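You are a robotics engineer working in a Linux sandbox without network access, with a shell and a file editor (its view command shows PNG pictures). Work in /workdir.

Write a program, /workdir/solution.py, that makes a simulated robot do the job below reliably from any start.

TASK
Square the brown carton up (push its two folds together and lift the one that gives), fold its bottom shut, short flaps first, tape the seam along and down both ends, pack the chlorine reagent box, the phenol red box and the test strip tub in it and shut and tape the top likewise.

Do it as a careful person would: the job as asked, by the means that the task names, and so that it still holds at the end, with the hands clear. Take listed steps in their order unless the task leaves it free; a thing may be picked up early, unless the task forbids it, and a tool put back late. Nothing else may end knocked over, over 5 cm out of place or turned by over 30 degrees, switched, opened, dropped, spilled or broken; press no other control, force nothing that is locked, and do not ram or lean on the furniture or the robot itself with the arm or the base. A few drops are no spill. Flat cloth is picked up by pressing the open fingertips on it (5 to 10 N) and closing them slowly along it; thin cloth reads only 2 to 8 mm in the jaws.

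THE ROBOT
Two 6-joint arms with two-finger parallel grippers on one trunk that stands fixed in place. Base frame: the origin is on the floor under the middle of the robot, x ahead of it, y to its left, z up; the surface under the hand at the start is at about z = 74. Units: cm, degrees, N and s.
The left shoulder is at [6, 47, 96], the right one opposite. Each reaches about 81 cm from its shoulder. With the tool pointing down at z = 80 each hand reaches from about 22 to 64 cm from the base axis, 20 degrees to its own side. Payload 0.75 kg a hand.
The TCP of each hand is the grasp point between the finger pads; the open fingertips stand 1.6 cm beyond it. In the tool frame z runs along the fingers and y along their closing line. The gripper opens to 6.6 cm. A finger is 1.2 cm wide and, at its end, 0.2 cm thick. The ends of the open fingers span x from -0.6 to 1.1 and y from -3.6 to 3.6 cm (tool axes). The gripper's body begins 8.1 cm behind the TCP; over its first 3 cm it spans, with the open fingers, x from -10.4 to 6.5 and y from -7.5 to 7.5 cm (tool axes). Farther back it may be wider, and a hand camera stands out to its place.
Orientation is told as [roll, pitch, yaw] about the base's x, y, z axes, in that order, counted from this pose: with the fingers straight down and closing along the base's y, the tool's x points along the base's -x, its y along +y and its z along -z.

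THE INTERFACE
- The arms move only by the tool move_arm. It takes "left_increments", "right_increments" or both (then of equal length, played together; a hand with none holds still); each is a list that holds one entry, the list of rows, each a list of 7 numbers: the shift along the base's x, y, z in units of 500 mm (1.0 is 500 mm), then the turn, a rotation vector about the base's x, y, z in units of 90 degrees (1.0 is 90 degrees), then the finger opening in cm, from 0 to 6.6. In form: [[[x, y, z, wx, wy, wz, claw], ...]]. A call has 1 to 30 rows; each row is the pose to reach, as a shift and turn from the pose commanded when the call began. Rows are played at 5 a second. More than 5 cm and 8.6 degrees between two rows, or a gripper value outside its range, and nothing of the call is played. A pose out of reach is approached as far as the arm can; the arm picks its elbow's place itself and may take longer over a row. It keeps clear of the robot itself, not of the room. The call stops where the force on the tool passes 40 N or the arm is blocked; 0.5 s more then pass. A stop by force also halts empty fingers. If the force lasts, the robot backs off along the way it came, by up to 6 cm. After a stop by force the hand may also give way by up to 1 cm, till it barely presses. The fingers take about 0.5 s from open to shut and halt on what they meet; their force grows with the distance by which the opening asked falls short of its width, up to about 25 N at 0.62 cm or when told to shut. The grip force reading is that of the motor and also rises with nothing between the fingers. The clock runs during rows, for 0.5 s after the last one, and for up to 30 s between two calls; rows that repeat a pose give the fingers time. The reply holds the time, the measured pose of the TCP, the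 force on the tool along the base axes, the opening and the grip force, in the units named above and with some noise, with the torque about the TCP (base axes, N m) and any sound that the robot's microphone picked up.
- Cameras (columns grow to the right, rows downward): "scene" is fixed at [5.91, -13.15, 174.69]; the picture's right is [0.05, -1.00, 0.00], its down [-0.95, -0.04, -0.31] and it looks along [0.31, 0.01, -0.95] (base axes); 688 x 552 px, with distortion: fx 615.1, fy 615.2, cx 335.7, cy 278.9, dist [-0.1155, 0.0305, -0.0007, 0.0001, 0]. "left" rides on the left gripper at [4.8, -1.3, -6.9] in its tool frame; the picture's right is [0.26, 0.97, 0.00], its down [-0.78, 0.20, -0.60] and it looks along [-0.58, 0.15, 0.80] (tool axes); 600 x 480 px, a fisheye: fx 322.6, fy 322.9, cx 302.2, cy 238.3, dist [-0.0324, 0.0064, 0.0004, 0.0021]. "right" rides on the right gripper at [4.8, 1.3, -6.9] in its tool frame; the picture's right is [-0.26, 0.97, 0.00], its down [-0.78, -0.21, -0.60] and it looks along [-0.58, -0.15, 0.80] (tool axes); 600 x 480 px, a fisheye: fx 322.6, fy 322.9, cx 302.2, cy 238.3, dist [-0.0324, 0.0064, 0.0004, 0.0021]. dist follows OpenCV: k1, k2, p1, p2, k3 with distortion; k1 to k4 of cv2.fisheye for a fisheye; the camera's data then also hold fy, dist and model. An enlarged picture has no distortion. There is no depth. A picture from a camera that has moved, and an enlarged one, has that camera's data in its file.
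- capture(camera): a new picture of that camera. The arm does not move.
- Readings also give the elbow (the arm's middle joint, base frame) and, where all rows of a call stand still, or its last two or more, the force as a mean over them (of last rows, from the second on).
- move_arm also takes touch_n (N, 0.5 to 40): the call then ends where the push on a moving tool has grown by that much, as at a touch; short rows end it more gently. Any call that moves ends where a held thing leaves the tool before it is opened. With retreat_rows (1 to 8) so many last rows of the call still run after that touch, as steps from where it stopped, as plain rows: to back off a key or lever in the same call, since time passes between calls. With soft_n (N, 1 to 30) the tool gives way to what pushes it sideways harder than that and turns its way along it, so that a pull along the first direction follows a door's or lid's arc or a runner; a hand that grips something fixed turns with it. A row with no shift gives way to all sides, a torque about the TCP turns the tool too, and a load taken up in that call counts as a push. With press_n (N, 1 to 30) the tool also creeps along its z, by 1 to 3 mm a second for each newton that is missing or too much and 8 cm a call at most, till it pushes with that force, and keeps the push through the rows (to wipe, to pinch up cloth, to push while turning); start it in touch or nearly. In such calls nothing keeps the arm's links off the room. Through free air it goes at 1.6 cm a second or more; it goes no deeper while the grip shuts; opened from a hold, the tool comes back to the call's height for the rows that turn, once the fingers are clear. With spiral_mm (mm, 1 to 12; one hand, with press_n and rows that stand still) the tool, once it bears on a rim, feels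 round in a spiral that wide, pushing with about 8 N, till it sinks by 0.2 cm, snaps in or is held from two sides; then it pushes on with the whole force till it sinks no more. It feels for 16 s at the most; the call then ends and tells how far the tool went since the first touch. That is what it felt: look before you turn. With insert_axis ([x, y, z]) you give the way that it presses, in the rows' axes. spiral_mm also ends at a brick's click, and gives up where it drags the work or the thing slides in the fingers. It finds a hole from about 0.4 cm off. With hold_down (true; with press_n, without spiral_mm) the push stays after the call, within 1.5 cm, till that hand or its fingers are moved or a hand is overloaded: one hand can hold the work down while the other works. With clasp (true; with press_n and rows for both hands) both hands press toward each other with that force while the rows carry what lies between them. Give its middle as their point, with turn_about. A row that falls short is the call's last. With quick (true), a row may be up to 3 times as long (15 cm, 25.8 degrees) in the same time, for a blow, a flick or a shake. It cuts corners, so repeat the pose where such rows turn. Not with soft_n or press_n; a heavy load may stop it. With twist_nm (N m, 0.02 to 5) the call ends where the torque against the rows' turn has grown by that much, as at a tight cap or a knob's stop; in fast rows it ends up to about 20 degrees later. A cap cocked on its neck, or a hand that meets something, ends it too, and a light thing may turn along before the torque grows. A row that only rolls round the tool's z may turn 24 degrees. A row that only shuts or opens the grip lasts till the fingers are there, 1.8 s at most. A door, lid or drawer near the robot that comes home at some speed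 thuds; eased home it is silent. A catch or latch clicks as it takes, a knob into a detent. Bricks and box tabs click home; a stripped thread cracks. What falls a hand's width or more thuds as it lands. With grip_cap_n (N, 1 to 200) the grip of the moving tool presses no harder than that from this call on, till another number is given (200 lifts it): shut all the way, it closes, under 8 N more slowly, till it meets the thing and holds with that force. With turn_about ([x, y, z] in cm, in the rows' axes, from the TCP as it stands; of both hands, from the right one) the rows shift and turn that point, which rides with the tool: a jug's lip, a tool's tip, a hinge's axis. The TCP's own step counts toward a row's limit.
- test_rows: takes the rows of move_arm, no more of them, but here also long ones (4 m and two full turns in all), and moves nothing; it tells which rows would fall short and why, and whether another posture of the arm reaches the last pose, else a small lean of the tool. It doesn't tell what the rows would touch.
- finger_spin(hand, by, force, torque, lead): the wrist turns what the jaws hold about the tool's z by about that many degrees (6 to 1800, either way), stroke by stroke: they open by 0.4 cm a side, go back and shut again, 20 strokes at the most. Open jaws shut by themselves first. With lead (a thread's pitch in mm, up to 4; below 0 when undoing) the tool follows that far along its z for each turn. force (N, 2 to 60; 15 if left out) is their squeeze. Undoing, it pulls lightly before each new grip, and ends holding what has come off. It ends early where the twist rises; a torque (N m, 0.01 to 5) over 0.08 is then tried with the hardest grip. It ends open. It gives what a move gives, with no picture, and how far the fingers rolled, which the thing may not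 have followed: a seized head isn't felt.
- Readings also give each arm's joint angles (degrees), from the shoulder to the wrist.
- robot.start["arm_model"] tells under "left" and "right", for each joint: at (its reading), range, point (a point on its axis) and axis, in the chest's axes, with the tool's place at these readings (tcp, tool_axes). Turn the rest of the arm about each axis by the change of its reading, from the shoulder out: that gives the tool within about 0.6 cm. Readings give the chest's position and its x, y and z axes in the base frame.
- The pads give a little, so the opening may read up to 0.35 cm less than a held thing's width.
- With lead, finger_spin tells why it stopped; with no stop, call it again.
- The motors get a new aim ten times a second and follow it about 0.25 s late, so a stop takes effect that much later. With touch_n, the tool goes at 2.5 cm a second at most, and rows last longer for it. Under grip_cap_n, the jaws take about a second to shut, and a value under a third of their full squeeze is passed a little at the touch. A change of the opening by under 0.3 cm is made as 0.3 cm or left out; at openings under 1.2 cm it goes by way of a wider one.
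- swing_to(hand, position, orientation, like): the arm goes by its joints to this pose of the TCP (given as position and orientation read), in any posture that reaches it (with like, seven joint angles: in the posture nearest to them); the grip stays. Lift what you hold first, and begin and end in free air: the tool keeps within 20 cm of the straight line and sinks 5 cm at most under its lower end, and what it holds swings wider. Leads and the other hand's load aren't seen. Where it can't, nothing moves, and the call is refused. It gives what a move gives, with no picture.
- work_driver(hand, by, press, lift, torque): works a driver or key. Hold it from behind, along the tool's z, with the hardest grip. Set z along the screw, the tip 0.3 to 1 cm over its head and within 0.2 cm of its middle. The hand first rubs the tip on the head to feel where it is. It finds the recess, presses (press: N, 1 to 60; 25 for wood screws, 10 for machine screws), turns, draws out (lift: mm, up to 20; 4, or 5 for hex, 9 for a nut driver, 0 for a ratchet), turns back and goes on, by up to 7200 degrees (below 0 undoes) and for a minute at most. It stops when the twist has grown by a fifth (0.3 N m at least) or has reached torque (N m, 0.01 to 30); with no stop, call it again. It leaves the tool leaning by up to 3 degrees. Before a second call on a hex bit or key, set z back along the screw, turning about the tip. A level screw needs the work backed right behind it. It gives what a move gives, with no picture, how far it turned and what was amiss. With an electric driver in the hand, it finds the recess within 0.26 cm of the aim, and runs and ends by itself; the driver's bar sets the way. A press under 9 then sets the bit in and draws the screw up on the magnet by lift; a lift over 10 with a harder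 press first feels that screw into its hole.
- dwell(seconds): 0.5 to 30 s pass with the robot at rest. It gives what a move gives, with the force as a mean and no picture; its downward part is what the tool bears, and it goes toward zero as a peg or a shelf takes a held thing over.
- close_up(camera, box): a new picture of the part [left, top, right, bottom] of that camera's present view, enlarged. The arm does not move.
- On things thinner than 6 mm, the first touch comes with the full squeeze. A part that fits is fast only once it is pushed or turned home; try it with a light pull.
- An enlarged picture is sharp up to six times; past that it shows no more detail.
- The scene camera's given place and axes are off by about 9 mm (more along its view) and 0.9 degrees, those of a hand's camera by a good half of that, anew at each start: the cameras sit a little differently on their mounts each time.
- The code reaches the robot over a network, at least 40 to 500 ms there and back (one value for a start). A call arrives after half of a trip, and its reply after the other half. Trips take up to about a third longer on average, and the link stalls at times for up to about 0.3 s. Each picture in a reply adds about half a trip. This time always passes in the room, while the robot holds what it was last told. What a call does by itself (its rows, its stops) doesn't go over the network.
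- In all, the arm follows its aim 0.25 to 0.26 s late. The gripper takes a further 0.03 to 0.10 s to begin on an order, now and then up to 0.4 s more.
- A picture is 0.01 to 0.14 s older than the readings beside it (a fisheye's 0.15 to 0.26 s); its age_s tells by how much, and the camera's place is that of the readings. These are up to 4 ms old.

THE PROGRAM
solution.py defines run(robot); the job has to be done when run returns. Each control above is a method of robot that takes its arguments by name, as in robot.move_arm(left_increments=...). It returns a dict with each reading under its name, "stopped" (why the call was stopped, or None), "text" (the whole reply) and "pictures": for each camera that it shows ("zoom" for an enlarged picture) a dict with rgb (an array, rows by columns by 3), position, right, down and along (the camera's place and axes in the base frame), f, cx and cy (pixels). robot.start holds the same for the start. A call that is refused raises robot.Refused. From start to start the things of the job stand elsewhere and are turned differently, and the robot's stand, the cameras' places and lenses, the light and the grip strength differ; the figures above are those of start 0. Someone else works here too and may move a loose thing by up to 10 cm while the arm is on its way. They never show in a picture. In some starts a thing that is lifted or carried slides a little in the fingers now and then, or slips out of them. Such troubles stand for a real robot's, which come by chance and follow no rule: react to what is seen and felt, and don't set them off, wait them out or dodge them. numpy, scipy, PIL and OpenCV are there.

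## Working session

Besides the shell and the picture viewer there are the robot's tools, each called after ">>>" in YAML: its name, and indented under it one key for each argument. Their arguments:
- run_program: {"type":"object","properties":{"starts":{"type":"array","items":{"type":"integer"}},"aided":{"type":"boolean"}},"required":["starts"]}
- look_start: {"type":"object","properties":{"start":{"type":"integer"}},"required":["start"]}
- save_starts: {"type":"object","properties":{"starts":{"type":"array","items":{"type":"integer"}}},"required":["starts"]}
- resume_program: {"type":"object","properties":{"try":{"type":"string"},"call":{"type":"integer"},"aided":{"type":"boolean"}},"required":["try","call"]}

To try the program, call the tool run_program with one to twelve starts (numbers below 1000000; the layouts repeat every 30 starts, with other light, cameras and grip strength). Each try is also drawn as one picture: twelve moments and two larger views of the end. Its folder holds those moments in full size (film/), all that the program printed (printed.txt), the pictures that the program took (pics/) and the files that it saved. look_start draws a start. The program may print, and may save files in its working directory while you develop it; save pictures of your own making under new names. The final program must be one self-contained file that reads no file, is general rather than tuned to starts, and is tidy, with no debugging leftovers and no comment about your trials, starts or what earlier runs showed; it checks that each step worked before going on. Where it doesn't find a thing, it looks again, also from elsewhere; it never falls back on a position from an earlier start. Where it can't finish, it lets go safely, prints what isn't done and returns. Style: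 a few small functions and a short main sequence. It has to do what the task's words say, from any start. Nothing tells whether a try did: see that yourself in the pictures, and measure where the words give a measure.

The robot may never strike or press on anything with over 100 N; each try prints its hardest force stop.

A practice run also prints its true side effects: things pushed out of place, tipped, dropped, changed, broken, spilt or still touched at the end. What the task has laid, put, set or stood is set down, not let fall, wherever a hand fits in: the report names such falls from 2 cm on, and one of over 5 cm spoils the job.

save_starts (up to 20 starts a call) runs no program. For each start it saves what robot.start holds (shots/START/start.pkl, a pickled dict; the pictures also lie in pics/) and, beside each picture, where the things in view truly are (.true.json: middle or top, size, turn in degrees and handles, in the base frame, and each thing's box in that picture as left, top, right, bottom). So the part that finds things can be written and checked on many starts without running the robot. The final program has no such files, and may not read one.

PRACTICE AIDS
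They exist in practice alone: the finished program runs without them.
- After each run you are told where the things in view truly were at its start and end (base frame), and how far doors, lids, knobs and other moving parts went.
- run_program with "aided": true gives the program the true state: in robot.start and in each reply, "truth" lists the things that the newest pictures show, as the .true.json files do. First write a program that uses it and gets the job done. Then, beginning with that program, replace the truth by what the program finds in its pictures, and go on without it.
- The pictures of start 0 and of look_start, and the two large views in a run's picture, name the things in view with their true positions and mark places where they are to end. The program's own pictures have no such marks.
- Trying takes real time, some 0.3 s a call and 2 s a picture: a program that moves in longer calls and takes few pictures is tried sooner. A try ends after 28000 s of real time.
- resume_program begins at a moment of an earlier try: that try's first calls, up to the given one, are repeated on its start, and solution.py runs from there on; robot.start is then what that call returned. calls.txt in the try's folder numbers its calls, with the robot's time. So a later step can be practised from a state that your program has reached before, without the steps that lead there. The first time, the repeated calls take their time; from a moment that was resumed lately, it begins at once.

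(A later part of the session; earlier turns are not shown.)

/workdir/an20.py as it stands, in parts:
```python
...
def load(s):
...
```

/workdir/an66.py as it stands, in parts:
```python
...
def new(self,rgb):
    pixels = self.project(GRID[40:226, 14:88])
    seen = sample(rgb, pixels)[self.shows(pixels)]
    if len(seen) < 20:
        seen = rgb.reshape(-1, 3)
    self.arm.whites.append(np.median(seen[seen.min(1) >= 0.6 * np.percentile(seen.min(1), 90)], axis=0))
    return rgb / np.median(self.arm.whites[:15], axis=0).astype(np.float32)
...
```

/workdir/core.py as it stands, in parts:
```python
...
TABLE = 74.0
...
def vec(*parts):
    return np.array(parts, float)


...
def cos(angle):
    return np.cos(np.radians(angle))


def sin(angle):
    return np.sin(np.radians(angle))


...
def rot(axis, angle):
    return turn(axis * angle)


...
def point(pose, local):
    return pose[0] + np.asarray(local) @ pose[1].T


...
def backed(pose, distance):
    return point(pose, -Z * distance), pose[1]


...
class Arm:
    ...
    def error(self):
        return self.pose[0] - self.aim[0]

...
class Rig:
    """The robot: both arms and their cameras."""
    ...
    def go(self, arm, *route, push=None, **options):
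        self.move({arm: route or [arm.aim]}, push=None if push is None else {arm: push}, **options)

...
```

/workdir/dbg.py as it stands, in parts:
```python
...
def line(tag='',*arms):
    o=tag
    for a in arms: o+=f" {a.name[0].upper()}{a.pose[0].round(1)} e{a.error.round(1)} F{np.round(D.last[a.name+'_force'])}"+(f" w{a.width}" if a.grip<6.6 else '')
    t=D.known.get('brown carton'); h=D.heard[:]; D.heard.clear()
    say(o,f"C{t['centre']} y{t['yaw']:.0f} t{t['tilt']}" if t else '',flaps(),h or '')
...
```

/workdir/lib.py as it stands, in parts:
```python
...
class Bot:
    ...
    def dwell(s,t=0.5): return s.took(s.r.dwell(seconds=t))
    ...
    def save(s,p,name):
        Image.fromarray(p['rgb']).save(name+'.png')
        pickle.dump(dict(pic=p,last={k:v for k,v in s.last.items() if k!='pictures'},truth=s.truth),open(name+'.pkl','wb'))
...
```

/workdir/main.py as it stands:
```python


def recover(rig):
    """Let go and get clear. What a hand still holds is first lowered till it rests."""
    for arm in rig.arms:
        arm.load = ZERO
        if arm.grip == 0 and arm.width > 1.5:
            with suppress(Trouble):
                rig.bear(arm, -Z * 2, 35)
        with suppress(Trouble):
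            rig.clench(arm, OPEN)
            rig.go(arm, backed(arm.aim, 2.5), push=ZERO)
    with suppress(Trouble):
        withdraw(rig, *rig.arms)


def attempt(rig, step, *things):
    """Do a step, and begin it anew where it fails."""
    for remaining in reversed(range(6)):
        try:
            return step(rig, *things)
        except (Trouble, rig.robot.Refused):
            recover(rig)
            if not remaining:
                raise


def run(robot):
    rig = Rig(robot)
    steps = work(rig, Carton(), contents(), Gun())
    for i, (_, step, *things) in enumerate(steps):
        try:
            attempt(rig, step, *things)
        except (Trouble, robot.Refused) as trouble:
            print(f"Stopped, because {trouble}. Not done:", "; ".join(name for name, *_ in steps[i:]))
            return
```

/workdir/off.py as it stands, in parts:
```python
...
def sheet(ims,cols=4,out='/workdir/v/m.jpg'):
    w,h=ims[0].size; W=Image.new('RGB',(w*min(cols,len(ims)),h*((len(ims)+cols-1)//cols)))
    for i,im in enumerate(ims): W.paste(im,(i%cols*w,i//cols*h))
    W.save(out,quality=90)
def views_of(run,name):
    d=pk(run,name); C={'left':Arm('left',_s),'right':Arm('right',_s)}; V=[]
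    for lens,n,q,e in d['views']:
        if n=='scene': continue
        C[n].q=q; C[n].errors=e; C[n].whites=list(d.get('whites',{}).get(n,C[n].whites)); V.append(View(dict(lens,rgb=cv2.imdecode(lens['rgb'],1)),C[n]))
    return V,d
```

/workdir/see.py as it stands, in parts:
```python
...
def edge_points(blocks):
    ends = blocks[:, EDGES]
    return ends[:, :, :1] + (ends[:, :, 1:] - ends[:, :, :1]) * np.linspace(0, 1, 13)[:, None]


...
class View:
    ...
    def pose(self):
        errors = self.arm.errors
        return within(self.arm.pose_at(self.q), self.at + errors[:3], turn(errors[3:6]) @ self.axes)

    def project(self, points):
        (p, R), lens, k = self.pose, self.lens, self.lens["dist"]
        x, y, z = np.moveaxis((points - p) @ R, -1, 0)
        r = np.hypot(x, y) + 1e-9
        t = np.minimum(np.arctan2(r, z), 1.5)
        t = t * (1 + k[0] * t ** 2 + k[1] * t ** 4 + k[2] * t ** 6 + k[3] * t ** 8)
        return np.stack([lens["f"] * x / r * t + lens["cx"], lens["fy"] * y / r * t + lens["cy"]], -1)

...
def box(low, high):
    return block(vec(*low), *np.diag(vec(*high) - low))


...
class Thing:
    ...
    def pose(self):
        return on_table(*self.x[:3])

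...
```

View /workdir/v/m.jpg

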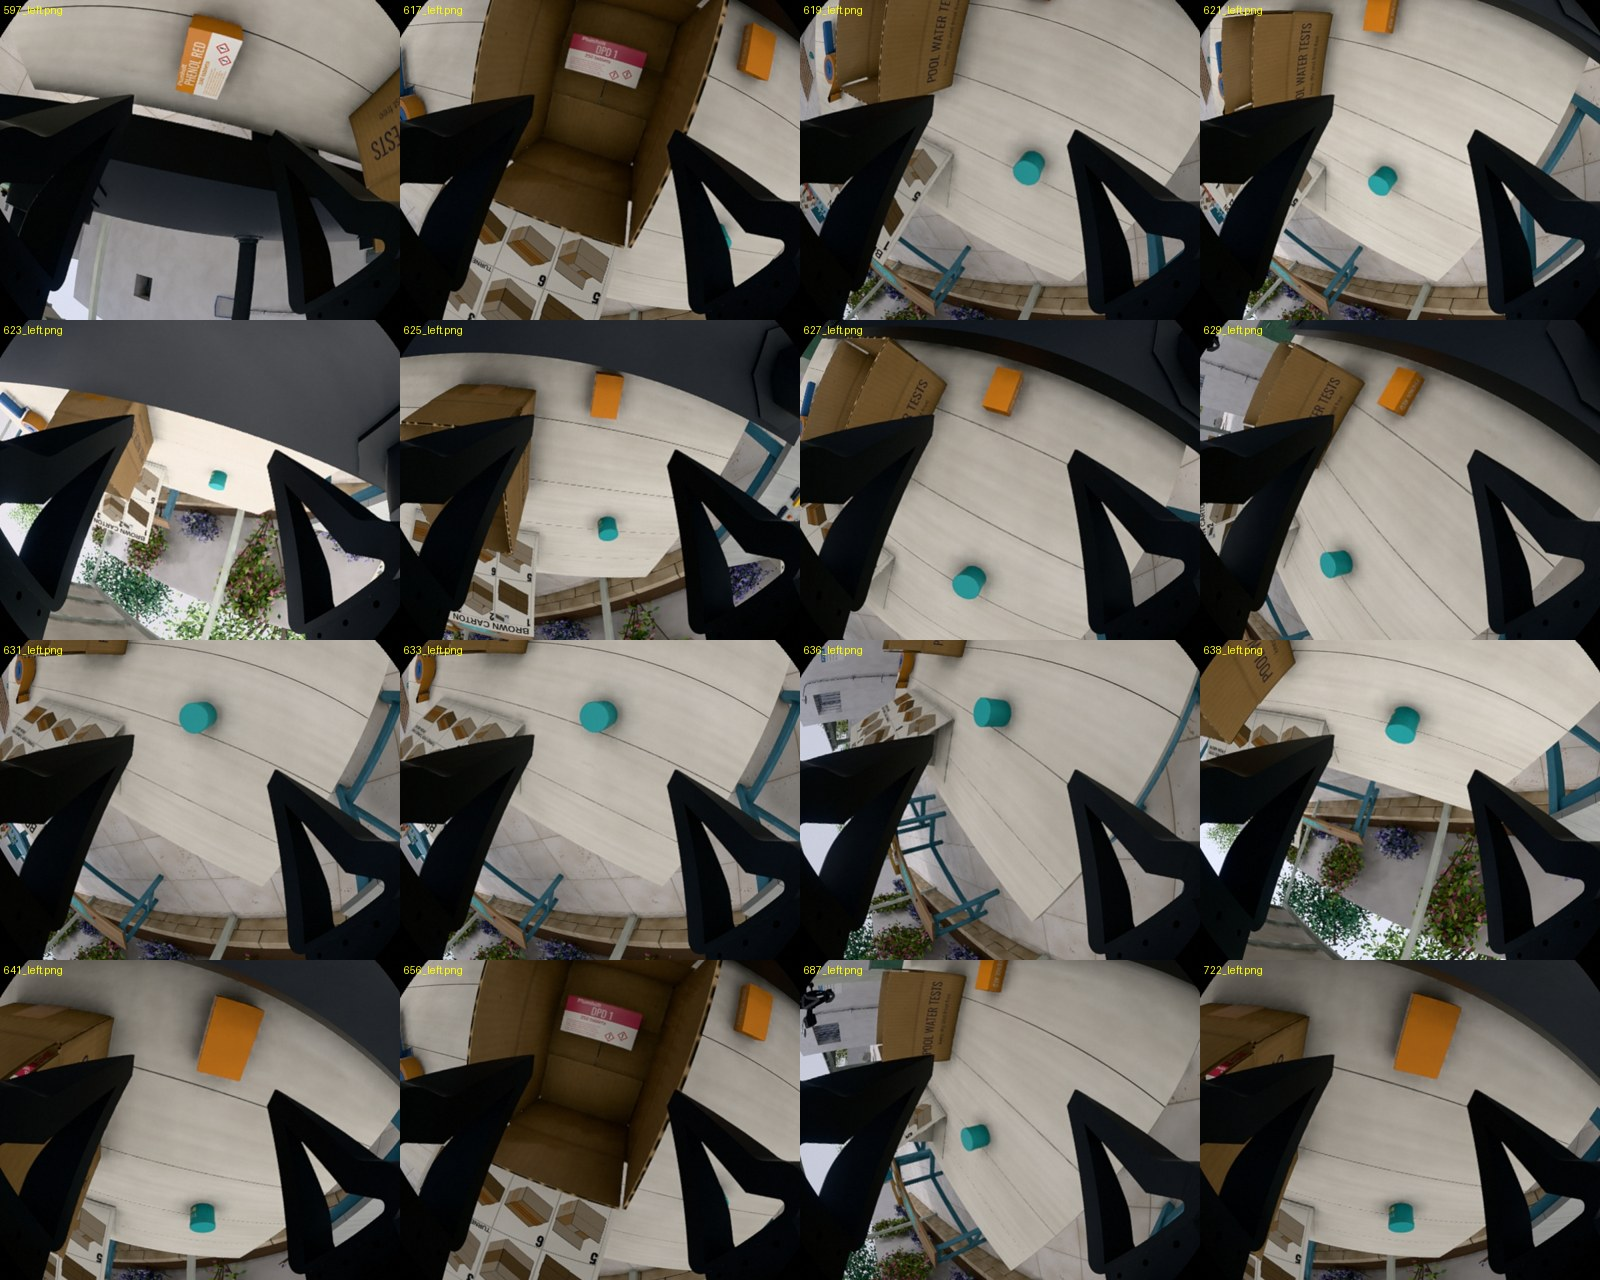

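```bash
cd /workdir && for r in $(ls runs | awk -F_ '$1>=110' ); do f=runs/$r/log.txt; [ -f $f ] || continue; awk -v r=$r '/== [0-9]/{s=$3" "$4" "$5" "$6} /left the tool/{ if (s!~/square/) print r, s, substr($0,1,60)}' $f; done; echo; ls runs | awk -F_ '$1>=110' | wc -l; for r in $(ls runs | awk -F_ '$1>=110' ); do f=runs/$r/log.txt; [ -f $f ] && grep -q '== end' $f && grep -q '== 0 ' $f && echo $r; done | wc -l
```

```text
114_start16 7 tape the bottom [410] STOP stopped in row 14 (right hand): the held thing le
127_start0 14 tape the top [1151] STOP stopped in row 5 (right hand): the held thing le
127_start16 14 tape the top [743] STOP stopped in row 6 (right hand): the held thing lef
127_start6 7 tape the bottom [361] STOP stopped in row 5 (right hand): the held thing lef
131_start6 7 tape the bottom [362] STOP stopped in row 5 (right hand): the held thing lef
132_start11 1 set the items [84] STOP stopped in row 1 (left hand): the held thing left 
132_start17 9 pack the chlorine [731] STOP stopped in row 4 (left hand): the held thing left
133_start54 1 set the items [80] STOP stopped in row 3 (left hand): the held thing left 
133_start58 7 tape the bottom [412] STOP stopped in row 4 (right hand): the held thing lef
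137_start133 1 set the items [98] STOP stopped in row 1 (left hand): the held thing left 
137_start133 14 tape the top [822] STOP stopped in row 12 (right hand): the held thing le

96
42
```

```bash
cd /workdir && python3 - <<'EOF'
import glob,pickle,os
seen=set()
for d in sorted(glob.glob('runs/1[0-9][0-9]_*')):
    for f in sorted(glob.glob(d+'/f0*.pkl')+glob.glob(d+'/f1*.pkl')+glob.glob(d+'/fill*.pkl')):
        try: k=pickle.load(open(f,'rb'))['known']
        except Exception as e: continue
        for n in ('chlorine reagent box','phenol red box','test strip tub','blue tape gun'):
            t=k.get(n)
            if t and t['tilt']>25:
                key=(d,n,round(t['tilt']/20),round(t['centre'][0]/3),round(t['centre'][1]/3))
                if key not in seen and t['centre'][2]<81: seen.add(key); print(f[5:],n,t['centre'],t['yaw'],t['tilt'])
EOF
```

```text
113_start2/f0667.pkl test strip tub [37.3, -6.4, 79.3] 56.0 62
113_start2/f0688.pkl test strip tub [42.7, 0.2, 79.3] 145.0 62
113_start2/f0720.pkl test strip tub [38.1, -3.0, 79.2] -136.0 59
113_start2/f0825.pkl test strip tub [38.8, -1.5, 78.9] -136.0 58
113_start7/f0651.pkl test strip tub [52.1, 30.8, 76.5] 58.0 88
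113_start7/f0774.pkl test strip tub [27.7, 25.4, 76.5] 38.0 88
133_start58/f0425.pkl blue tape gun [29.5, -39.8, 78.9] -21.0 90
137_start133/f0839.pkl blue tape gun [54.2, -43.8, 79.8] -154.0 90
```

```bash
cd /workdir && python3 - <<'EOF'
from PIL import Image,ImageDraw
import glob
ims=[]
for s in range(1000,1010):
    if s==1005: continue
    f=sorted(glob.glob(f'runs/138_start{s}/film/*.png'))[-1]; im=Image.open(f).convert('RGB'); 
    if s==1000: print(im.size)
    w,h=im.size; im=im.crop((int(w*.25),int(h*.25),int(w*.75),int(h*.75))).resize((520,420),Image.BICUBIC); ImageDraw.Draw(im).text((4,4),str(s),fill=(255,255,0)); ims.append(im)
W=Image.new('RGB',(1560,1260))
for i,im in enumerate(ims): W.paste(im,(i%3*520,i//3*420))
W.save('v/m.jpg',quality=88)
EOF
```

```text
(640, 400)
```

View /workdir/v/m.jpg

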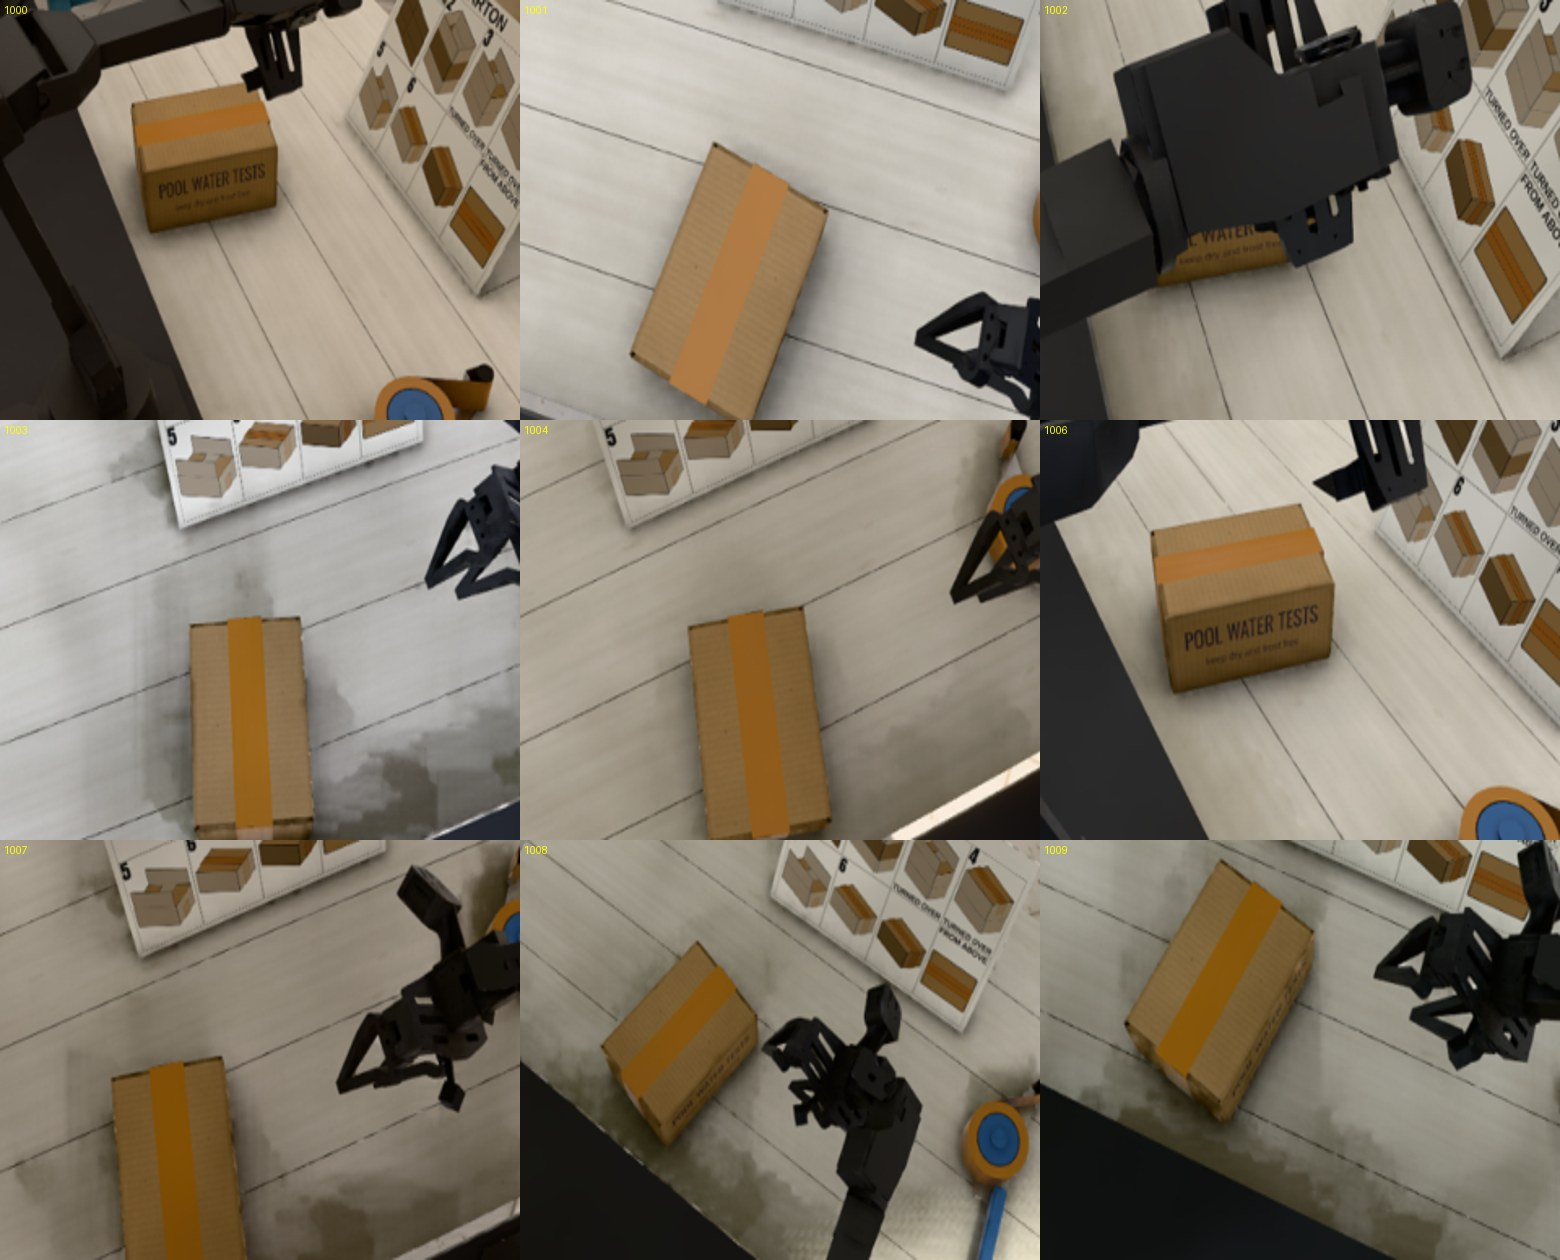

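```bash
cd /workdir && python3 - <<'EOF'
from PIL import Image,ImageDraw
import glob,pickle,cv2
ims=[]
for r,ns in (('133_start58',(427,429,433,435)),('137_start133',(841,843,845,867))):
    for n in ns:
        d=pickle.load(open(f'runs/{r}/f{n:04d}.pkl','rb')); 
        if not d['views']: continue
        im=Image.fromarray(cv2.imdecode(d['views'][0][0]['rgb'],1)).resize((525,420)); ImageDraw.Draw(im).text((4,4),f'{r} {n}',fill=(255,255,0)); ims.append(im)
    print(d['known']['blue tape gun'])
    ims.append(Image.open(sorted(glob.glob(f'runs/{r}/film/*.png'))[-1]).convert('RGB').resize((525,328)))
W=Image.new('RGB',(1575,420*((len(ims)+2)//3)))
for i,im in enumerate(ims): W.paste(im,(i%3*525,i//3*420))
W.save('v/m.jpg',quality=88)
EOF
```

```text
{'name': 'blue tape gun', 'centre': [29.5, -39.8, 78.9], 'size': [30.7, 12.5, 5.8], 'yaw': -21.0, 'tilt': 90, 'foot_top_z': [67.6, 90.3], 'handles': [[20.7, -36.5, 77.2]]}
{'name': 'blue tape gun', 'centre': [54.2, -43.8, 79.8], 'size': [30.7, 12.5, 5.8], 'yaw': -154.0, 'tilt': 90, 'foot_top_z': [71.4, 88.2], 'handles': [[62.7, -39.6, 80.1]]}
```

View /workdir/v/m.jpg

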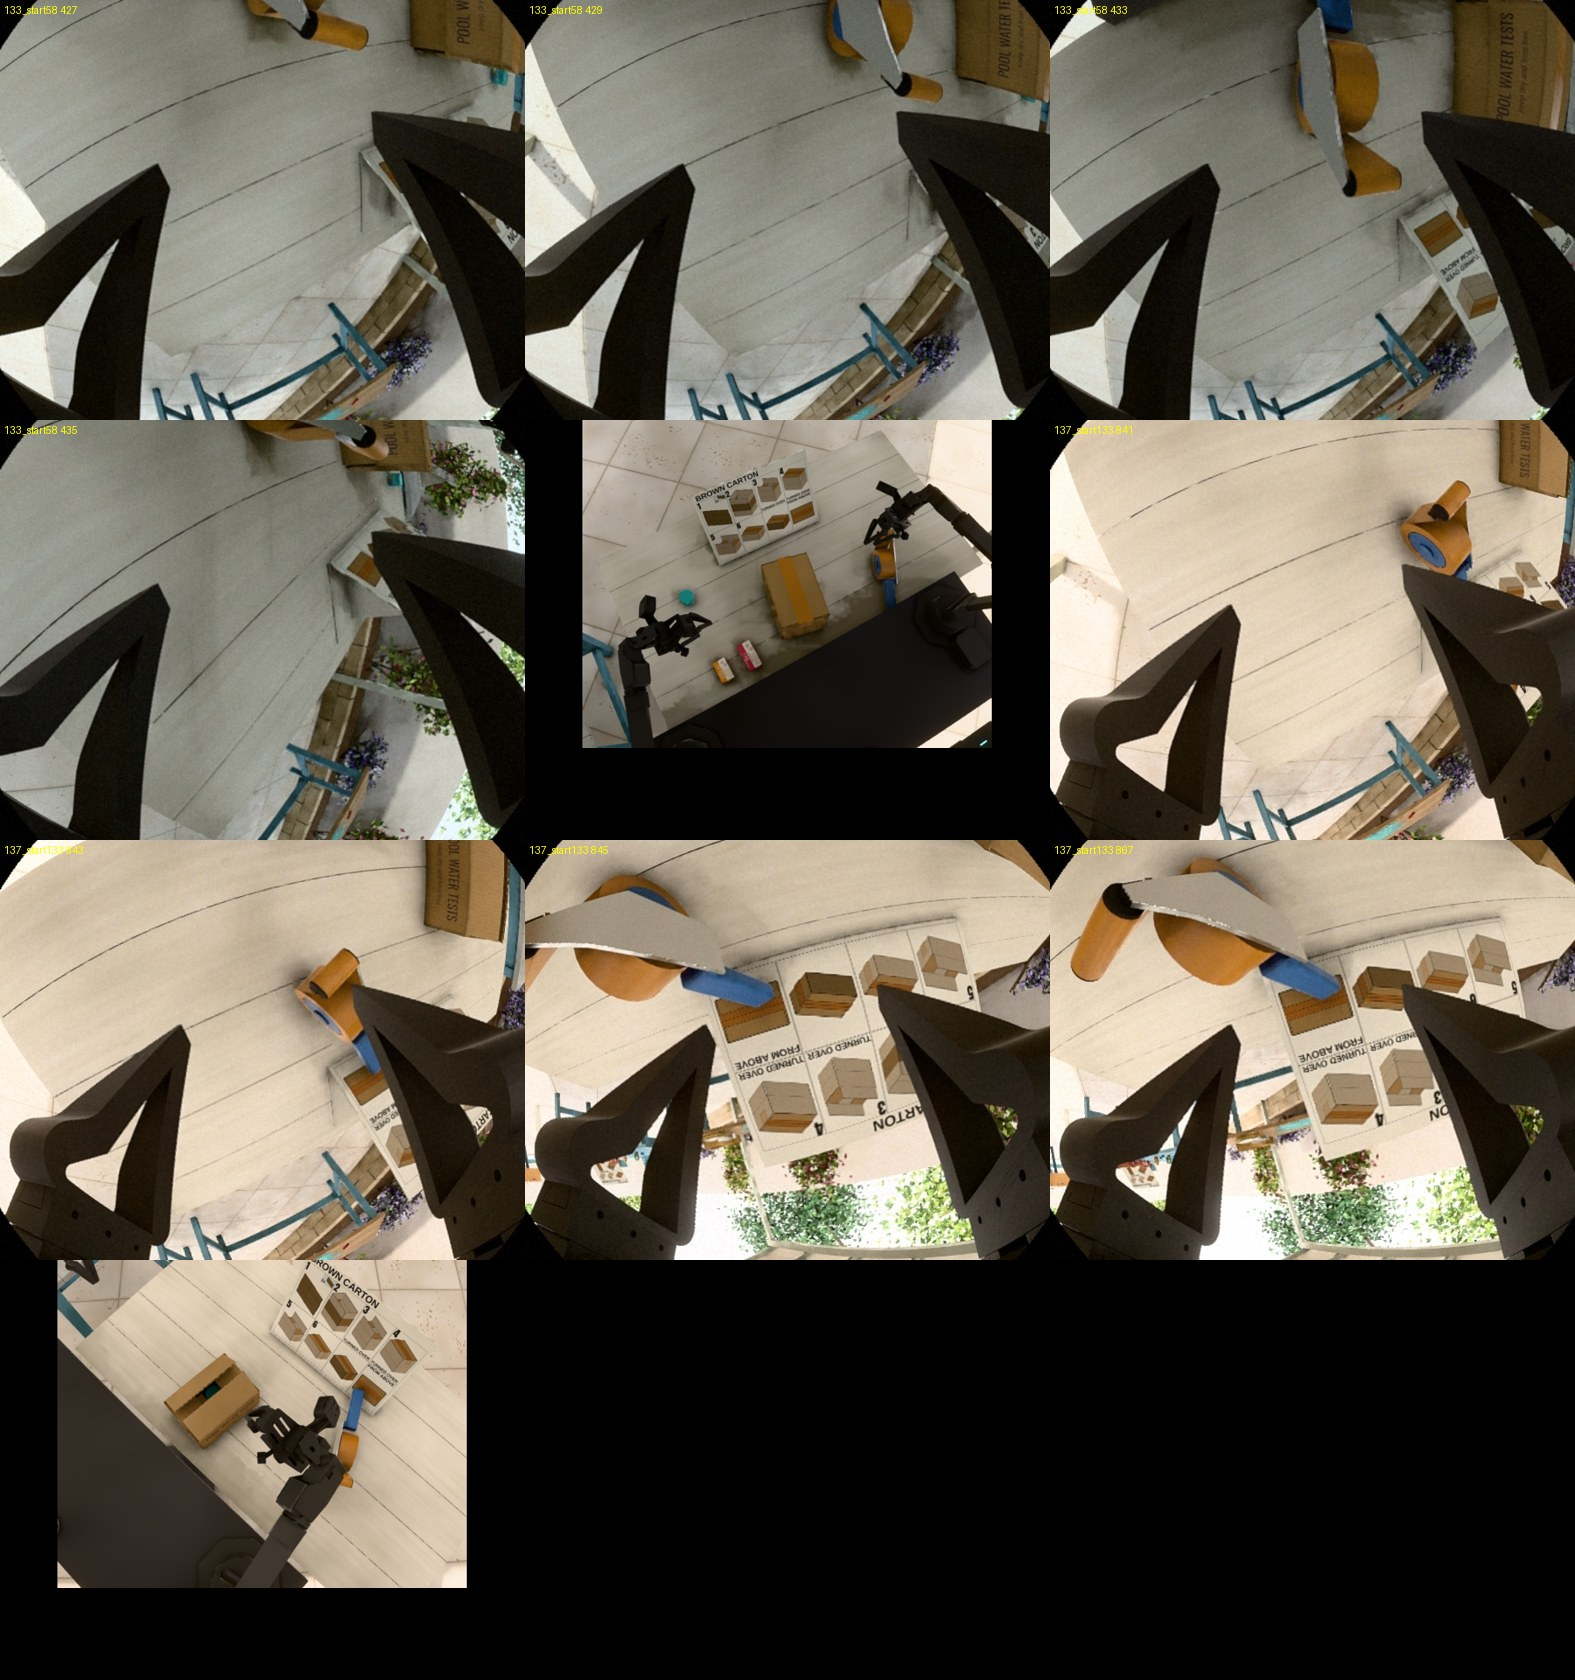

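```bash
cd /workdir && for a in "114_start16 410" "127_start0 1151" "127_start16 743" "127_start6 361" "131_start6 362"; do set -- $a; echo "== $1"; ./tl $1 $(($2-5)) $(($2+22)) 170 | cut -c1-170 | grep -v RANGE | head -14; done
```

```text
== 114_start16
[405] [-8.4 -18.1 5.7] e[-0.4 -0.1 -0.3] F8 C[-0.2 0.7 0.8] p43 k-4 ro [-9.8 -17.4 5.1] w2.21
[406] [11.2 -42.1 9.1] e[-0.1 -0 -0.2] F10 C[-0.2 0.7 0.8] p48 k-0 ro [-2.7 -41.5 -4.9] w2.16
[408] [11.5 -42.1 9.1] e[0.2 -0.1 -0.2] F7 C[-0.2 0.7 0.8] p48 k-1 ro [24.8 -40.4 -4.8] w2.16
[409] [12.7 -44.3 2.6] e[-0.2 0.1 -0.3] F11 C[-0.2 0.7 0.8] p51 k-0 ro [29.4 -42.3 -6.9] w2.16
[410] STOP stopped in row 14 (right hand): the held thing left the tool; the commanded pose is now the measured one
[411] [12.4 -44.6 -9.4] e[0.4 0.1 0.7] F6 C[-0.2 0.7 0.8] p11 k-4 ro [30.7 -45.2 -14.7] w0.0
[412] [10.7 -44.9 -14.6] e[0.1 0.2 0.5] F4 C[-0.2 0.7 0.8] p1 k-2 ro [30.9 -44.8 -14.7] w0.0
[412] TROUBLE the tape gun is not in the hand [tape, return_gun, check_held]
[412] L[41.9 5.9 99.4] e[-0 0.1 0.3] F[-3 3 -1] w0.0 R[36.8 -52.6 77.1] e[0.2 0.1 0.5] F[1 1 4] w0.0 C[34.7, -13.6, 86.6] y-12 t90 W=91 bb=90 bt=2 fb=90 lb=90 rb=90
[422] find carton lr [36.1 -6.1 77.7 91.9 88 88 91.4 91.2] err [-0.1 -0.1 -0.4] s0.95 moved 0.4 W=91 bb=90 bt=2 fb=90 lb=90 rb=90
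[424] find tape g r [42.4 -55.6 15] err [-0.3 -0.2 -0] s0.95 moved 4.5
[428] find tape g rr [42.3 -55.6 15.4] err [-0.4 -0.2 0.4] s0.97 moved 0.0
[430] find tape g r [42.3 -55.6 15.8] err [-0.4 -0.2 0.8] s0.87 moved 0.0
== 127_start0
[1146] [14.4 0.2 13.5] e[-0.1 0.2 0.5] F18 C[-0.3 0.3 -0.2] p42 k-1 ro [13.8 -0.1 12.8] w2.2
[1147] [12.5 -41.6 16.5] e[0.1 0.1 0] F9 C[-0.3 0.3 -0.2] p48 k-0 ro [-1.4 -42.3 3.3] w2.2
[1149] [12.3 -41.7 16.5] e[-0.1 0 -0] F9 C[-0.3 0.3 -0.2] p48 k-0 ro [25.9 -36.4 3.2] w2.2
[1150] [21.1 -50.7 9.7] e[-0.1 -0 -0.2] F1 C[-0.3 0.3 -0.2] p48 k-0 ro [39.2 -48.2 2.1] w2.2
[1151] STOP stopped in row 5 (right hand): the held thing left the tool; the commanded pose is now the measured one
[1152] [20.5 -51.2 -2] e[0.5 -0.2 1.1] F7 C[-0.3 0.3 -0.2] p11 k6 ro [36 -53.8 -7.4] w0.0
[1153] STOP stopped in row 7 (right hand): the force on the tool passed its limit at 43 N (the readings are from after the stop); the commande
[1153] TROUBLE stopped in row 7 (right hand): the force on the tool passed its limit at 43 N (the readings are from after the stop); the commanded pose is now the measure
[1153] L[28.9 -4.5 98.5] e[0 0 0] F[1 -3 1] w4.79 R[43.1 -60.9 80.6] e[0 0 0] F[2 -2 2] w0.0 C[37.8, 1.7, 79.2] y-15 t90 W=90 bb=90 bt=53 fb=90 ft=53 lb=90 lt=88 rb=90 rt
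[1164] find carton lr [36.2 -6.3 75.1 89.9 88.1 88 55.1 55.9] err [0.5 -0.6 -0.2] s0.68 moved 0.3 W=90 bb=90 bt=53 fb=90 ft=53 lb=90 lt=88 rb=90 rt=88
[1166] find tape g r [44.1 -67.5 15.3] err [-0.2 -0.5 -0.7] s0.91 moved 8.7
[1172] find tape g rrr [43.8 -67.4 15] err [-0.5 -0.4 -1] s0.81 moved 0.2
== 127_start16
[740] [14 -44.1 -7.6] e[-0 -0.1 0.2] F6 C[-0 0 1.2] p-0 k-2 ro [31.9 -41.1 -7.5] w6.55 [taker=1.81]
[742] [14 -44 -7.8] e[-0 0 0] F5 C[-0 0 1.2] p-0 k-1 ro [31.9 -40.8 -7.5] w2.18
[743] STOP stopped in row 6 (right hand): the held thing left the tool; the commanded pose is now the measured one
[744] [16.4 -43.3 12.9] e[0.6 0 0.7] F6 C[-0 0 1.2] p21 k-1 ro [31.9 -41.6 -7.5] w0.0
[745] [14.1 -41.4 17.2] e[0.5 0 0.7] F7 C[-0 0 1.2] p1 k-6 ro [31.9 -41.6 -7.5] w0.0
[745] TROUBLE the tape gun is not in the hand [tape, __enter__, wielding]
[745] L[33.6 24.5 111] e[-0.1 0.1 0.2] F[2 -0 0] R[38.5 -50.1 101.7] e[0.5 -0.1 0.7] F[-7 1 -3] w0.0 C[38.0, 1.2, 79.2] y-15 t90 W=90 bb=90 bt=53 fb=90 ft=53 lb=90 lt=88 
[755] find carton lr [36.1 -6.5 75.2 91.1 88 88 55.7 59.2] err [0 -0.3 -0.4] s0.80 moved 0.0 W=90 bb=90 bt=53 fb=90 ft=53 lb=90 lt=88 rb=90 rt=87
[757] find tape g r [41.3 -51.2 3.5] err [-0.3 -0.2 0.5] s0.93 moved 0.7
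[763] find tape g rrr [41.3 -51.1 3.5] err [-0.3 -0.1 0.5] s0.97 moved 0.0
[765] find tape g r [41.4 -51.1 4.2] err [-0.2 -0.1 1.2] s0.87 moved 0.1
== 127_start6
[359] [22.8 -60.5 -15.1] e[0.1 -0 -0] F10 C[0.1 0 -0.4] p-0 k-2 ro [39 -52.4 -14.7] w6.61 [taker=1.75]
[360] [22.8 -60.5 -15.1] e[0.1 -0.1 -0] F5 C[0.1 0 -0.4] p-0 k-1 ro [39 -52.4 -14.7] w2.2
[361] STOP stopped in row 5 (right hand): the held thing left the tool; the commanded pose is now the measured one
[362] [25 -59.5 6.4] e[0.7 -0.1 1.4] F5 C[0.1 0 -0.4] p21 k1 ro [39.1 -52.1 -14.5] w0.0
[363] [10.5 -42.3 10.4] e[0.5 -0.2 1.1] F8 C[0.1 0 -0.4] p1 k-24 ro [39.1 -52.1 -14.5] w0.0
[363] TROUBLE the tape gun is not in the hand [tape, __enter__, wielding]
[363] L[33.5 24.5 110.9] e[-0.2 0.1 0.1] F[-1 1 -0] R[38.5 -50.3 102.1] e[0.5 -0.3 1.1] F[8 -1 1] w0.0 C[34.8, -14.5, 86.6] y-12 t90 W=91 bb=44 bt=-1 fb=45 ft=2 lb=88 rb=
[373] find carton lr [36.6 -6.7 78.7 92.6 88 88 46 46.1] err [0.3 0.3 0.5] s0.92 moved 0.0 W=91 bb=44 bt=-1 fb=45 ft=2 lb=88 rb=88
[373] NOT FOUND tape gun 0.0 [49.7 -67.4 25]
[375] find tape g r [50.1 -67.5 25.7] err [0.4 -0.1 0.7] s0.92 moved 0.5
[379] find tape g rr [50.1 -67.5 25.9] err [0.4 -0.1 0.9] s0.95 moved 0.1
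[381] find tape g r [49.9 -67.5 26.1] err [0.2 -0.1 1.1] s0.90 moved 0.1
== 131_start6
[359] [22.7 -60.4 -15.2] e[-0 0 -0.1] F9 C[0.1 0 -0.4] p-0 k-1 ro [39 -52.3 -14.7] w6.61 [taker=1.75]
[361] [22.8 -60.4 -15.1] e[0.1 0 -0.1] F3 C[0.1 0 -0.4] p0 k-1 ro [38.9 -52.2 -14.7] w2.17
[362] STOP stopped in row 5 (right hand): the held thing left the tool; the commanded pose is now the measured one
[363] [25 -59.4 6.5] e[0.7 -0.1 1.5] F5 C[0.1 0 -0.4] p21 k1 ro [39.1 -51.7 -14.5] w0.0
[364] [10.5 -42.3 10.5] e[0.5 -0.1 1.2] F8 C[0.1 0 -0.4] p2 k-24 ro [39.1 -51.7 -14.5] w0.0
[364] TROUBLE the tape gun is not in the hand [tape, __enter__, wielding]
[364] L[33.4 24.5 110.9] e[-0.2 0.1 0.1] F[-1 -0 -0] R[38.5 -50.2 102.2] e[0.5 -0.2 1.2] F[8 -1 1] w0.0 C[34.8, -14.5, 86.6] y-12 t90 W=91 bb=44 bt=-1 fb=45 ft=2 lb=88 rb
[374] find carton lr [36.6 -6.7 78.7 92.7 88 88 45.8 46.5] err [0.3 0.3 0.6] s0.95 moved 0.0 W=91 bb=44 bt=-1 fb=45 ft=2 lb=88 rb=88
[374] NOT FOUND tape gun 0.0 [49.8 -67.1 26]
[376] find tape g r [50.1 -67.1 26.2] err [0.3 -0 0.2] s0.92 moved 0.4
[380] find tape g rr [50.1 -67.2 26.4] err [0.3 -0.1 0.4] s0.97 moved 0.1
[382] find tape g r [50 -67.1 26.6] err [0.2 -0 0.6] s0.90 moved 0.1
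```

```bash
cd /workdir && for a in "132_start11 84" "132_start17 731" "133_start54 80" "137_start133 98"; do set -- $a; echo "== $1"; ./tl $1 $(($2-3)) $(($2+22)) 170 | cut -c1-170 | grep -v RANGE | head -8; done; grep -n -E 'move_arm' runs/138_start1001/calls.txt | wc -l
```

```text
== 132_start11
[84] STOP stopped in row 1 (left hand): the held thing left the tool; the commanded pose is now the measured one
[90] TROUBLE the chlorine reagent box is not in the hand [clear_table, put, check_held]
[90] L[56.2 25.9 79.8] e[0.2 -0.1 0.8] F[7 -3 -6] w0.0 R[30.1 -52.1 104.4] e[0.1 -0.1 0.4] F[-1 0 -0] C[46.5, -11.4, 74.2] y-99 t0 W=2
[95] TEXT [left hand out of reach, approached as far as the arm can: row 7 (row 7: the arm is stretched; short by 0.6 cm and 0.0 degrees)]
[97] find chlori l [51.7 29.8 552.3] err [0.8 -0 0.3] s0.94 moved 0.2
[103] find chlori lll [51.7 29.8 552.2] err [0.8 0 0.2] s0.96 moved 0.0
[103] NOT FOUND phenol red box 0.0 [29.4 19.3 36]
[105] find phenol l [30.2 19.3 36.5] err [0.8 0 0.5] s0.67 moved 0.3
== 132_start17
[731] STOP stopped in row 4 (left hand): the held thing left the tool; the commanded pose is now the measured one
[732] [-9.9 17.3 27] e[0.2 -0.2 0.6] F[1 -1 -4] w0.32 C[0.4 -0.5 -0.1] W=89 bt=1
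[733] [0.2 -3.4 27.1] e[0.2 -0.1 0.3] F[-9 12 -4] w0.0 C[0.4 -0.5 -0.1] W=89 bt=1
[733] TROUBLE the chlorine reagent box is not in the hand [pack, lower_in, check_held]
[733] L[36 -5.3 101.1] e[0.2 -0.1 0.3] F[-9 12 -4] w0.0 R[33.6 -28.5 111.4] e[-0 -0.1 0.5] F[0 -0 0] C[36.2, -10.0, 79.2] y180 t90 W=89 bb=90 bt=1 fb=90 lb=90 rb=90
[743] find carton lr [35.8 -1.8 -90.1 90.4 2 1.6 4.8 5.3] err [-0.4 0.5 0.1] s0.96 moved 0.0 W=89 bb=90 bt=1 fb=90 lb=90 rb=90
[745] filled 2.25
[745] NOT FOUND chlorine reagent box 0.0 [26.9 15.4 1]
== 133_start54
[80] STOP stopped in row 3 (left hand): the held thing left the tool; the commanded pose is now the measured one
[85] TROUBLE the chlorine reagent box is not in the hand [clear_table, put, check_held]
[85] L[27 16.1 79] e[-0 0.1 0] F[4 -7 -4] w0.0 R[30.1 -52.1 104.3] e[0.1 -0.1 0.3] F[1 -1 0] C[38.1, -11.4, 74.2] y-87 t0 W=2
[93] find chlori l [38.3 17.6 137.3] err [-0.1 0.7 1.3] s0.92 moved 0.2
[101] find chlori llll [38.3 17.6 137.3] err [-0.1 0.7 1.3] s0.98 moved 0.0
== 137_start133
[98] STOP stopped in row 1 (left hand): the held thing left the tool; the commanded pose is now the measured one
[102] TROUBLE the phenol red box is not in the hand [clear_table, put, check_held]
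[102] L[27 25.9 78.6] e[0 -0.1 -0] F[4 -4 -3] w0.0 R[30.2 -52 104.5] e[0.2 -0 0.5] F[-0 -0 0] C[40.1, -20.3, 74.2] y-109 t0 W=2
[108] NOT FOUND chlorine reagent box 0.0 [26.9 16.2 0]
[110] find chlori l [26.7 16.1 -0.1] err [-0.2 -0.1 -0.1] s0.75 moved 0.1
[118] find chlori llll [26.7 16.1 -0.7] err [-0.2 -0.1 -0.7] s0.72 moved 0.0
[120] find phenol l [34.2 26.8 459] err [-0.1 -0.1 -0] s0.87 moved 0.4
717
```

```bash
cd /workdir && cat core.py see.py job.py > solution.py && cat >> solution.py <<'EOF'

from PIL import Image
np.set_printoptions(precision=1,suppress=True)
def run(robot):
    robot.start=robot.dwell(seconds=0.5)
    rig=Rig(robot); arm=rig.left; print(arm.pose[0],arm.pose[1].round(2).tolist(),arm.q)
    try:
        for i in range(13):
            rig.go(arm,backed(arm.aim,-1),hold=1); r=robot.dwell(seconds=0.5)
            print(arm.pose[0],arm.error,r['left_force'],r['left_ft_torque'])
            if arm.error[2]>1.3: break
    except Trouble as e: print(e)
    Image.fromarray(robot.capture(camera='scene')['pictures']['scene']['rgb']).save('s.png')
    Image.fromarray(robot.capture(camera='left')['pictures']['left']['rgb']).save('l.png')
    Image.fromarray(robot.capture(camera='right')['pictures']['right']['rgb']).save('r.png')
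EOF
```

```text
(no output)
```

>>> resume_program:
  try: "138_start1005"
  call: 583
  aided: true

```text
start 1005: the program ran to its end; ended at 1302 s after 27 calls; force stops 1, the hardest at 54 N; side effects: test ph box is still touched; test ph box was dropped, not set down; phenol red box was let fall 13 cm into its place; picture: runs/139_start1005/film.png
truly, at the start (base frame, cm): brown carton middle [37.3, -6.5, 74.2], turned -109.0 degrees; chlorine reagent box middle [28.1, 12.5, 75.7], turned 30.0 degrees; brown carton inside top [33.1, -5.1, 81.8], turned -109.0 degrees; phenol red box middle [33.2, 27.9, 75.5], turned -90.0 degrees; test strip tub middle [53.1, 13.7, 76.2], turned 9.0 degrees; brown carton back wall middle [32.5, -20.7, 75.1], turned to 178.0 degrees (shut 90.0, open 0.0); brown carton back bottom flap middle [24.1, -17.8, 75.1], turned to 0.0 degrees (shut 90.0, open 0.0); brown carton left wall middle [38.4, -3.2, 74.8], turned to 2.0 degrees (shut 90.0, open 0.0); brown carton front bottom flap middle [28.9, -3.6, 74.2], turned to 0.0 degrees (shut 90.0, open 0.0); brown carton back top flap middle [40.9, -23.5, 75.1], turned to 0.0 degrees (shut 90.0, open 0.0); brown carton left bottom flap middle [30.4, -0.4, 74.8], turned to 0.0 degrees (shut 90.0, open 0.0); brown carton front top flap middle [45.7, -9.3, 74.2], turned to 0.0 degrees (shut 90.0, open 0.0); brown carton left top flap middle [46.5, -5.9, 74.8], turned to 0.0 degrees (shut 90.0, open 0.0); leaflet middle [72.1, -12.2, 87.3], turned -90.0 degrees
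truly, at the end (base frame, cm): brown carton middle [35.9, -10.0, 79.2], turned -180.0 degrees; chlorine reagent box middle [32.9, -2.8, 76.4], turned 89.0 degrees; brown carton inside top [35.8, -2.3, 74.8], turned -180.0 degrees; phenol red box middle [23.2, 17.2, 75.5], turned 5.0 degrees; test strip tub middle [55.3, 26.0, 76.2], turned 13.0 degrees; brown carton back wall middle [35.9, 5.4, 79.2], turned to 89.5 degrees (shut 90.0, open 0.0); brown carton right wall middle [24.7, -2.4, 79.2], turned to 90.5 degrees (shut 90.0, open 0.0); brown carton right bottom flap middle [28.5, -2.4, 74.6], turned to 90.0 degrees (shut 90.0, open 0.0); brown carton back top flap middle [35.9, 5.3, 88.1], turned to 1.0 degrees (shut 90.0, open 0.0); brown carton back bottom flap middle [35.9, 1.6, 74.2], turned to 90.3 degrees (shut 90.0, open 0.0); brown carton right top flap middle [24.7, -2.4, 87.7], turned to 0.0 degrees (shut 90.0, open 0.0); brown carton front bottom flap middle [35.8, -6.2, 74.2], turned to 90.3 degrees (shut 90.0, open 0.0); brown carton left bottom flap middle [43.3, -2.2, 74.6], turned to 90.0 degrees (shut 90.0, open 0.0); brown carton front top flap middle [35.9, -10.0, 88.1], turned to -0.5 degrees (shut 90.0, open 0.0); brown carton left wall middle [47.1, -2.2, 79.2], turned to 90.5 degrees (shut 90.0, open 0.0); brown carton left top flap middle [47.1, -2.2, 87.7], turned to -0.0 degrees (shut 90.0, open 0.0)
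truly, parts that move: brown carton back wall turns from 90 (shut) to 0 (open) degrees: 178 at the start, 47.4 to 178 on the way, 89.5 at the end; brown carton back bottom flap turns from 90 (shut) to 0 (open) degrees: 0 at the start, -0.9 to 90.4 on the way, 90.3 at the end; brown carton left wall turns from 90 (shut) to 0 (open) degrees: 2 at the start, 2 to 132.6 on the way, 90.5 at the end; brown carton front bottom flap turns from 90 (shut) to 0 (open) degrees: 0 at the start, -1.9 to 90.4 on the way, 90.3 at the end; brown carton back top flap turns from 90 (shut) to 0 (open) degrees: 0 at the start, -1.2 to 3.6 on the way, 1 at the end; brown carton left bottom flap turns from 90 (shut) to 0 (open) degrees: 0 at the start, 0 to 145.3 on the way, 90 at the end; brown carton front top flap turns from 90 (shut) to 0 (open) degrees: 0 at the start, -5.4 to 4.1 on the way, -0.5 at the end; brown carton left top flap turns from 90 (shut) to 0 (open) degrees: 0 at the start, 0 to 0 on the way, -0 at the end
[23.7 15.3 89. ] [[-0.99, -0.13, -0.04], [-0.13, 0.99, 0.01], [0.04, 0.02, -1.0]] [ 59.8  10.4 110.8   2.   60.8  66.1]
[23.8 15.2 88. ] [ 0.1 -0.2  0.1] [1.1, -1.3, 3.6] [0.18, 0.05, -0.04]
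[23.7 15.2 87. ] [ 0.1 -0.2  0.1] [0.8, -0.8, 3.2] [0.18, 0.04, -0.05]
[23.7 15.2 86. ] [ 0.1 -0.2 -0. ] [0.8, -1.2, 4.0] [0.13, 0.03, -0.04]
[23.7 15.2 85. ] [ 0.1 -0.2  0. ] [1.1, -1.7, 4.2] [0.2, 0.04, -0.05]
[23.6 15.2 84. ] [ 0.1 -0.2 -0. ] [0.1, -1.5, 3.7] [0.17, 0.04, -0.06]
[23.6 15.2 82.9] [ 0.1 -0.2 -0. ] [0.9, -1.1, 2.6] [0.2, 0.04, -0.04]
[23.5 15.3 82. ] [ 0.1 -0.1  0. ] [1.0, -1.4, 3.6] [0.18, 0.05, -0.05]
[23.5 15.3 81. ] [ 0.2 -0.1 -0. ] [1.6, -1.4, 3.6] [0.17, 0.05, -0.09]
[23.4 15.3 79.9] [ 0.1 -0.2 -0.1] [2.0, -0.7, 2.0] [0.12, -0.02, -0.02]
[23.4 15.3 78.9] [ 0.1 -0.2 -0.1] [2.2, -2.9, 2.5] [0.19, 0.06, -0.04]
[23.4 15.3 78.6] [ 0.2 -0.2  0.6] [-1.1, 2.6, 22.8] [0.9, 0.22, 0.06]
stopped in row 2 (left hand): the force on the tool passed its limit at 54 N (the readings are from after the stop); the commanded pose is now the measured one
```

```bash
cd /workdir && cp core.py see.py job.py main.py old3/ && cat > an77.py <<'EOF'
from off import *
import off
HUB=vec(3.97,0.9,2.9)
def edge(x):
    R=rot(Z,x[2])@rot(Y,-x[3])@rot(X,-90); return vec(x[0],x[1],TABLE+5.35)-R@HUB,R
def draw(v,pose,size=760):
    im=np.clip(v.lens['rgb']*1.3,0,255).astype(np.uint8); px=v.project(point(pose,box((-16,-7,0),(16,7,6)))); lo=np.clip(px.min(0),0,None); hi=np.minimum(px.max(0),(600,480)); d=(hi-lo).max(); k=size/d
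    I=Image.fromarray(im).transform((size,size),Image.AFFINE,(1/k,0,lo[0],0,1/k,lo[1]),Image.BICUBIC); Dr=ImageDraw.Draw(I)
    def pl(P,c): Dr.line([tuple(p) for p in (v.project(point(pose,P))+.5-lo)*k],fill=c)
    a=np.arange(0,361,10)
    for z in (0.55,5.35):
        pl(np.c_[3.97+5.35*cos(a),0.9+5.35*sin(a),z+0*a],(0,255,0)); pl(np.c_[13.75+1.6*cos(a),-4.65+1.6*sin(a),z+0*a],(0,255,0))
    for e in edge_points(np.array([box((-14.7,-2.75,1.45),(-1.95,-0.75,4.25))]))[0]: pl(e,(255,0,0))
    for gx in range(-6,17,2):
        for gy in range(-8,7,2):
            p=(v.project(point(pose,vec(gx,gy,0)))+.5-lo)*k; Dr.ellipse([*(p-1.5),*(p+1.5)],fill=(255,255,0) if gx and gy else (255,0,255))
    return I
ims=[]
for r,ns,x in (('137_start133',(845,867,843),None),('133_start58',(433,),None)):
    for n in ns:
        d=pickle.load(open(f'runs/{r}/f{n:04d}.pkl','rb')); off.pk=lambda a,b:d; V,_=off.views_of(r,''); t=d['known']['blue tape gun']
        pitch=8.7 if '133' in r[4:] else 21
        R=rot(Z,t['yaw'])@rot(Y,-pitch)@rot(X,-90); pose=(vec(*t['centre'])-R@vec(0,0,2.9),R); print(point(pose,HUB),(vec(*t['handles'][0])-pose[0])@R)
        ims.append(draw(V[0],pose))
sheet(ims,2)
EOF
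python3 an77.py
```

```text
[ 50.55 -45.58  79.51] [-9.33 -1.73  2.85]
[ 50.55 -45.58  79.51] [-9.33 -1.73  2.85]
[ 50.55 -45.58  79.51] [-9.33 -1.73  2.85]
[ 33.26 -41.24  79.48] [-9.38 -1.78  2.83]
```

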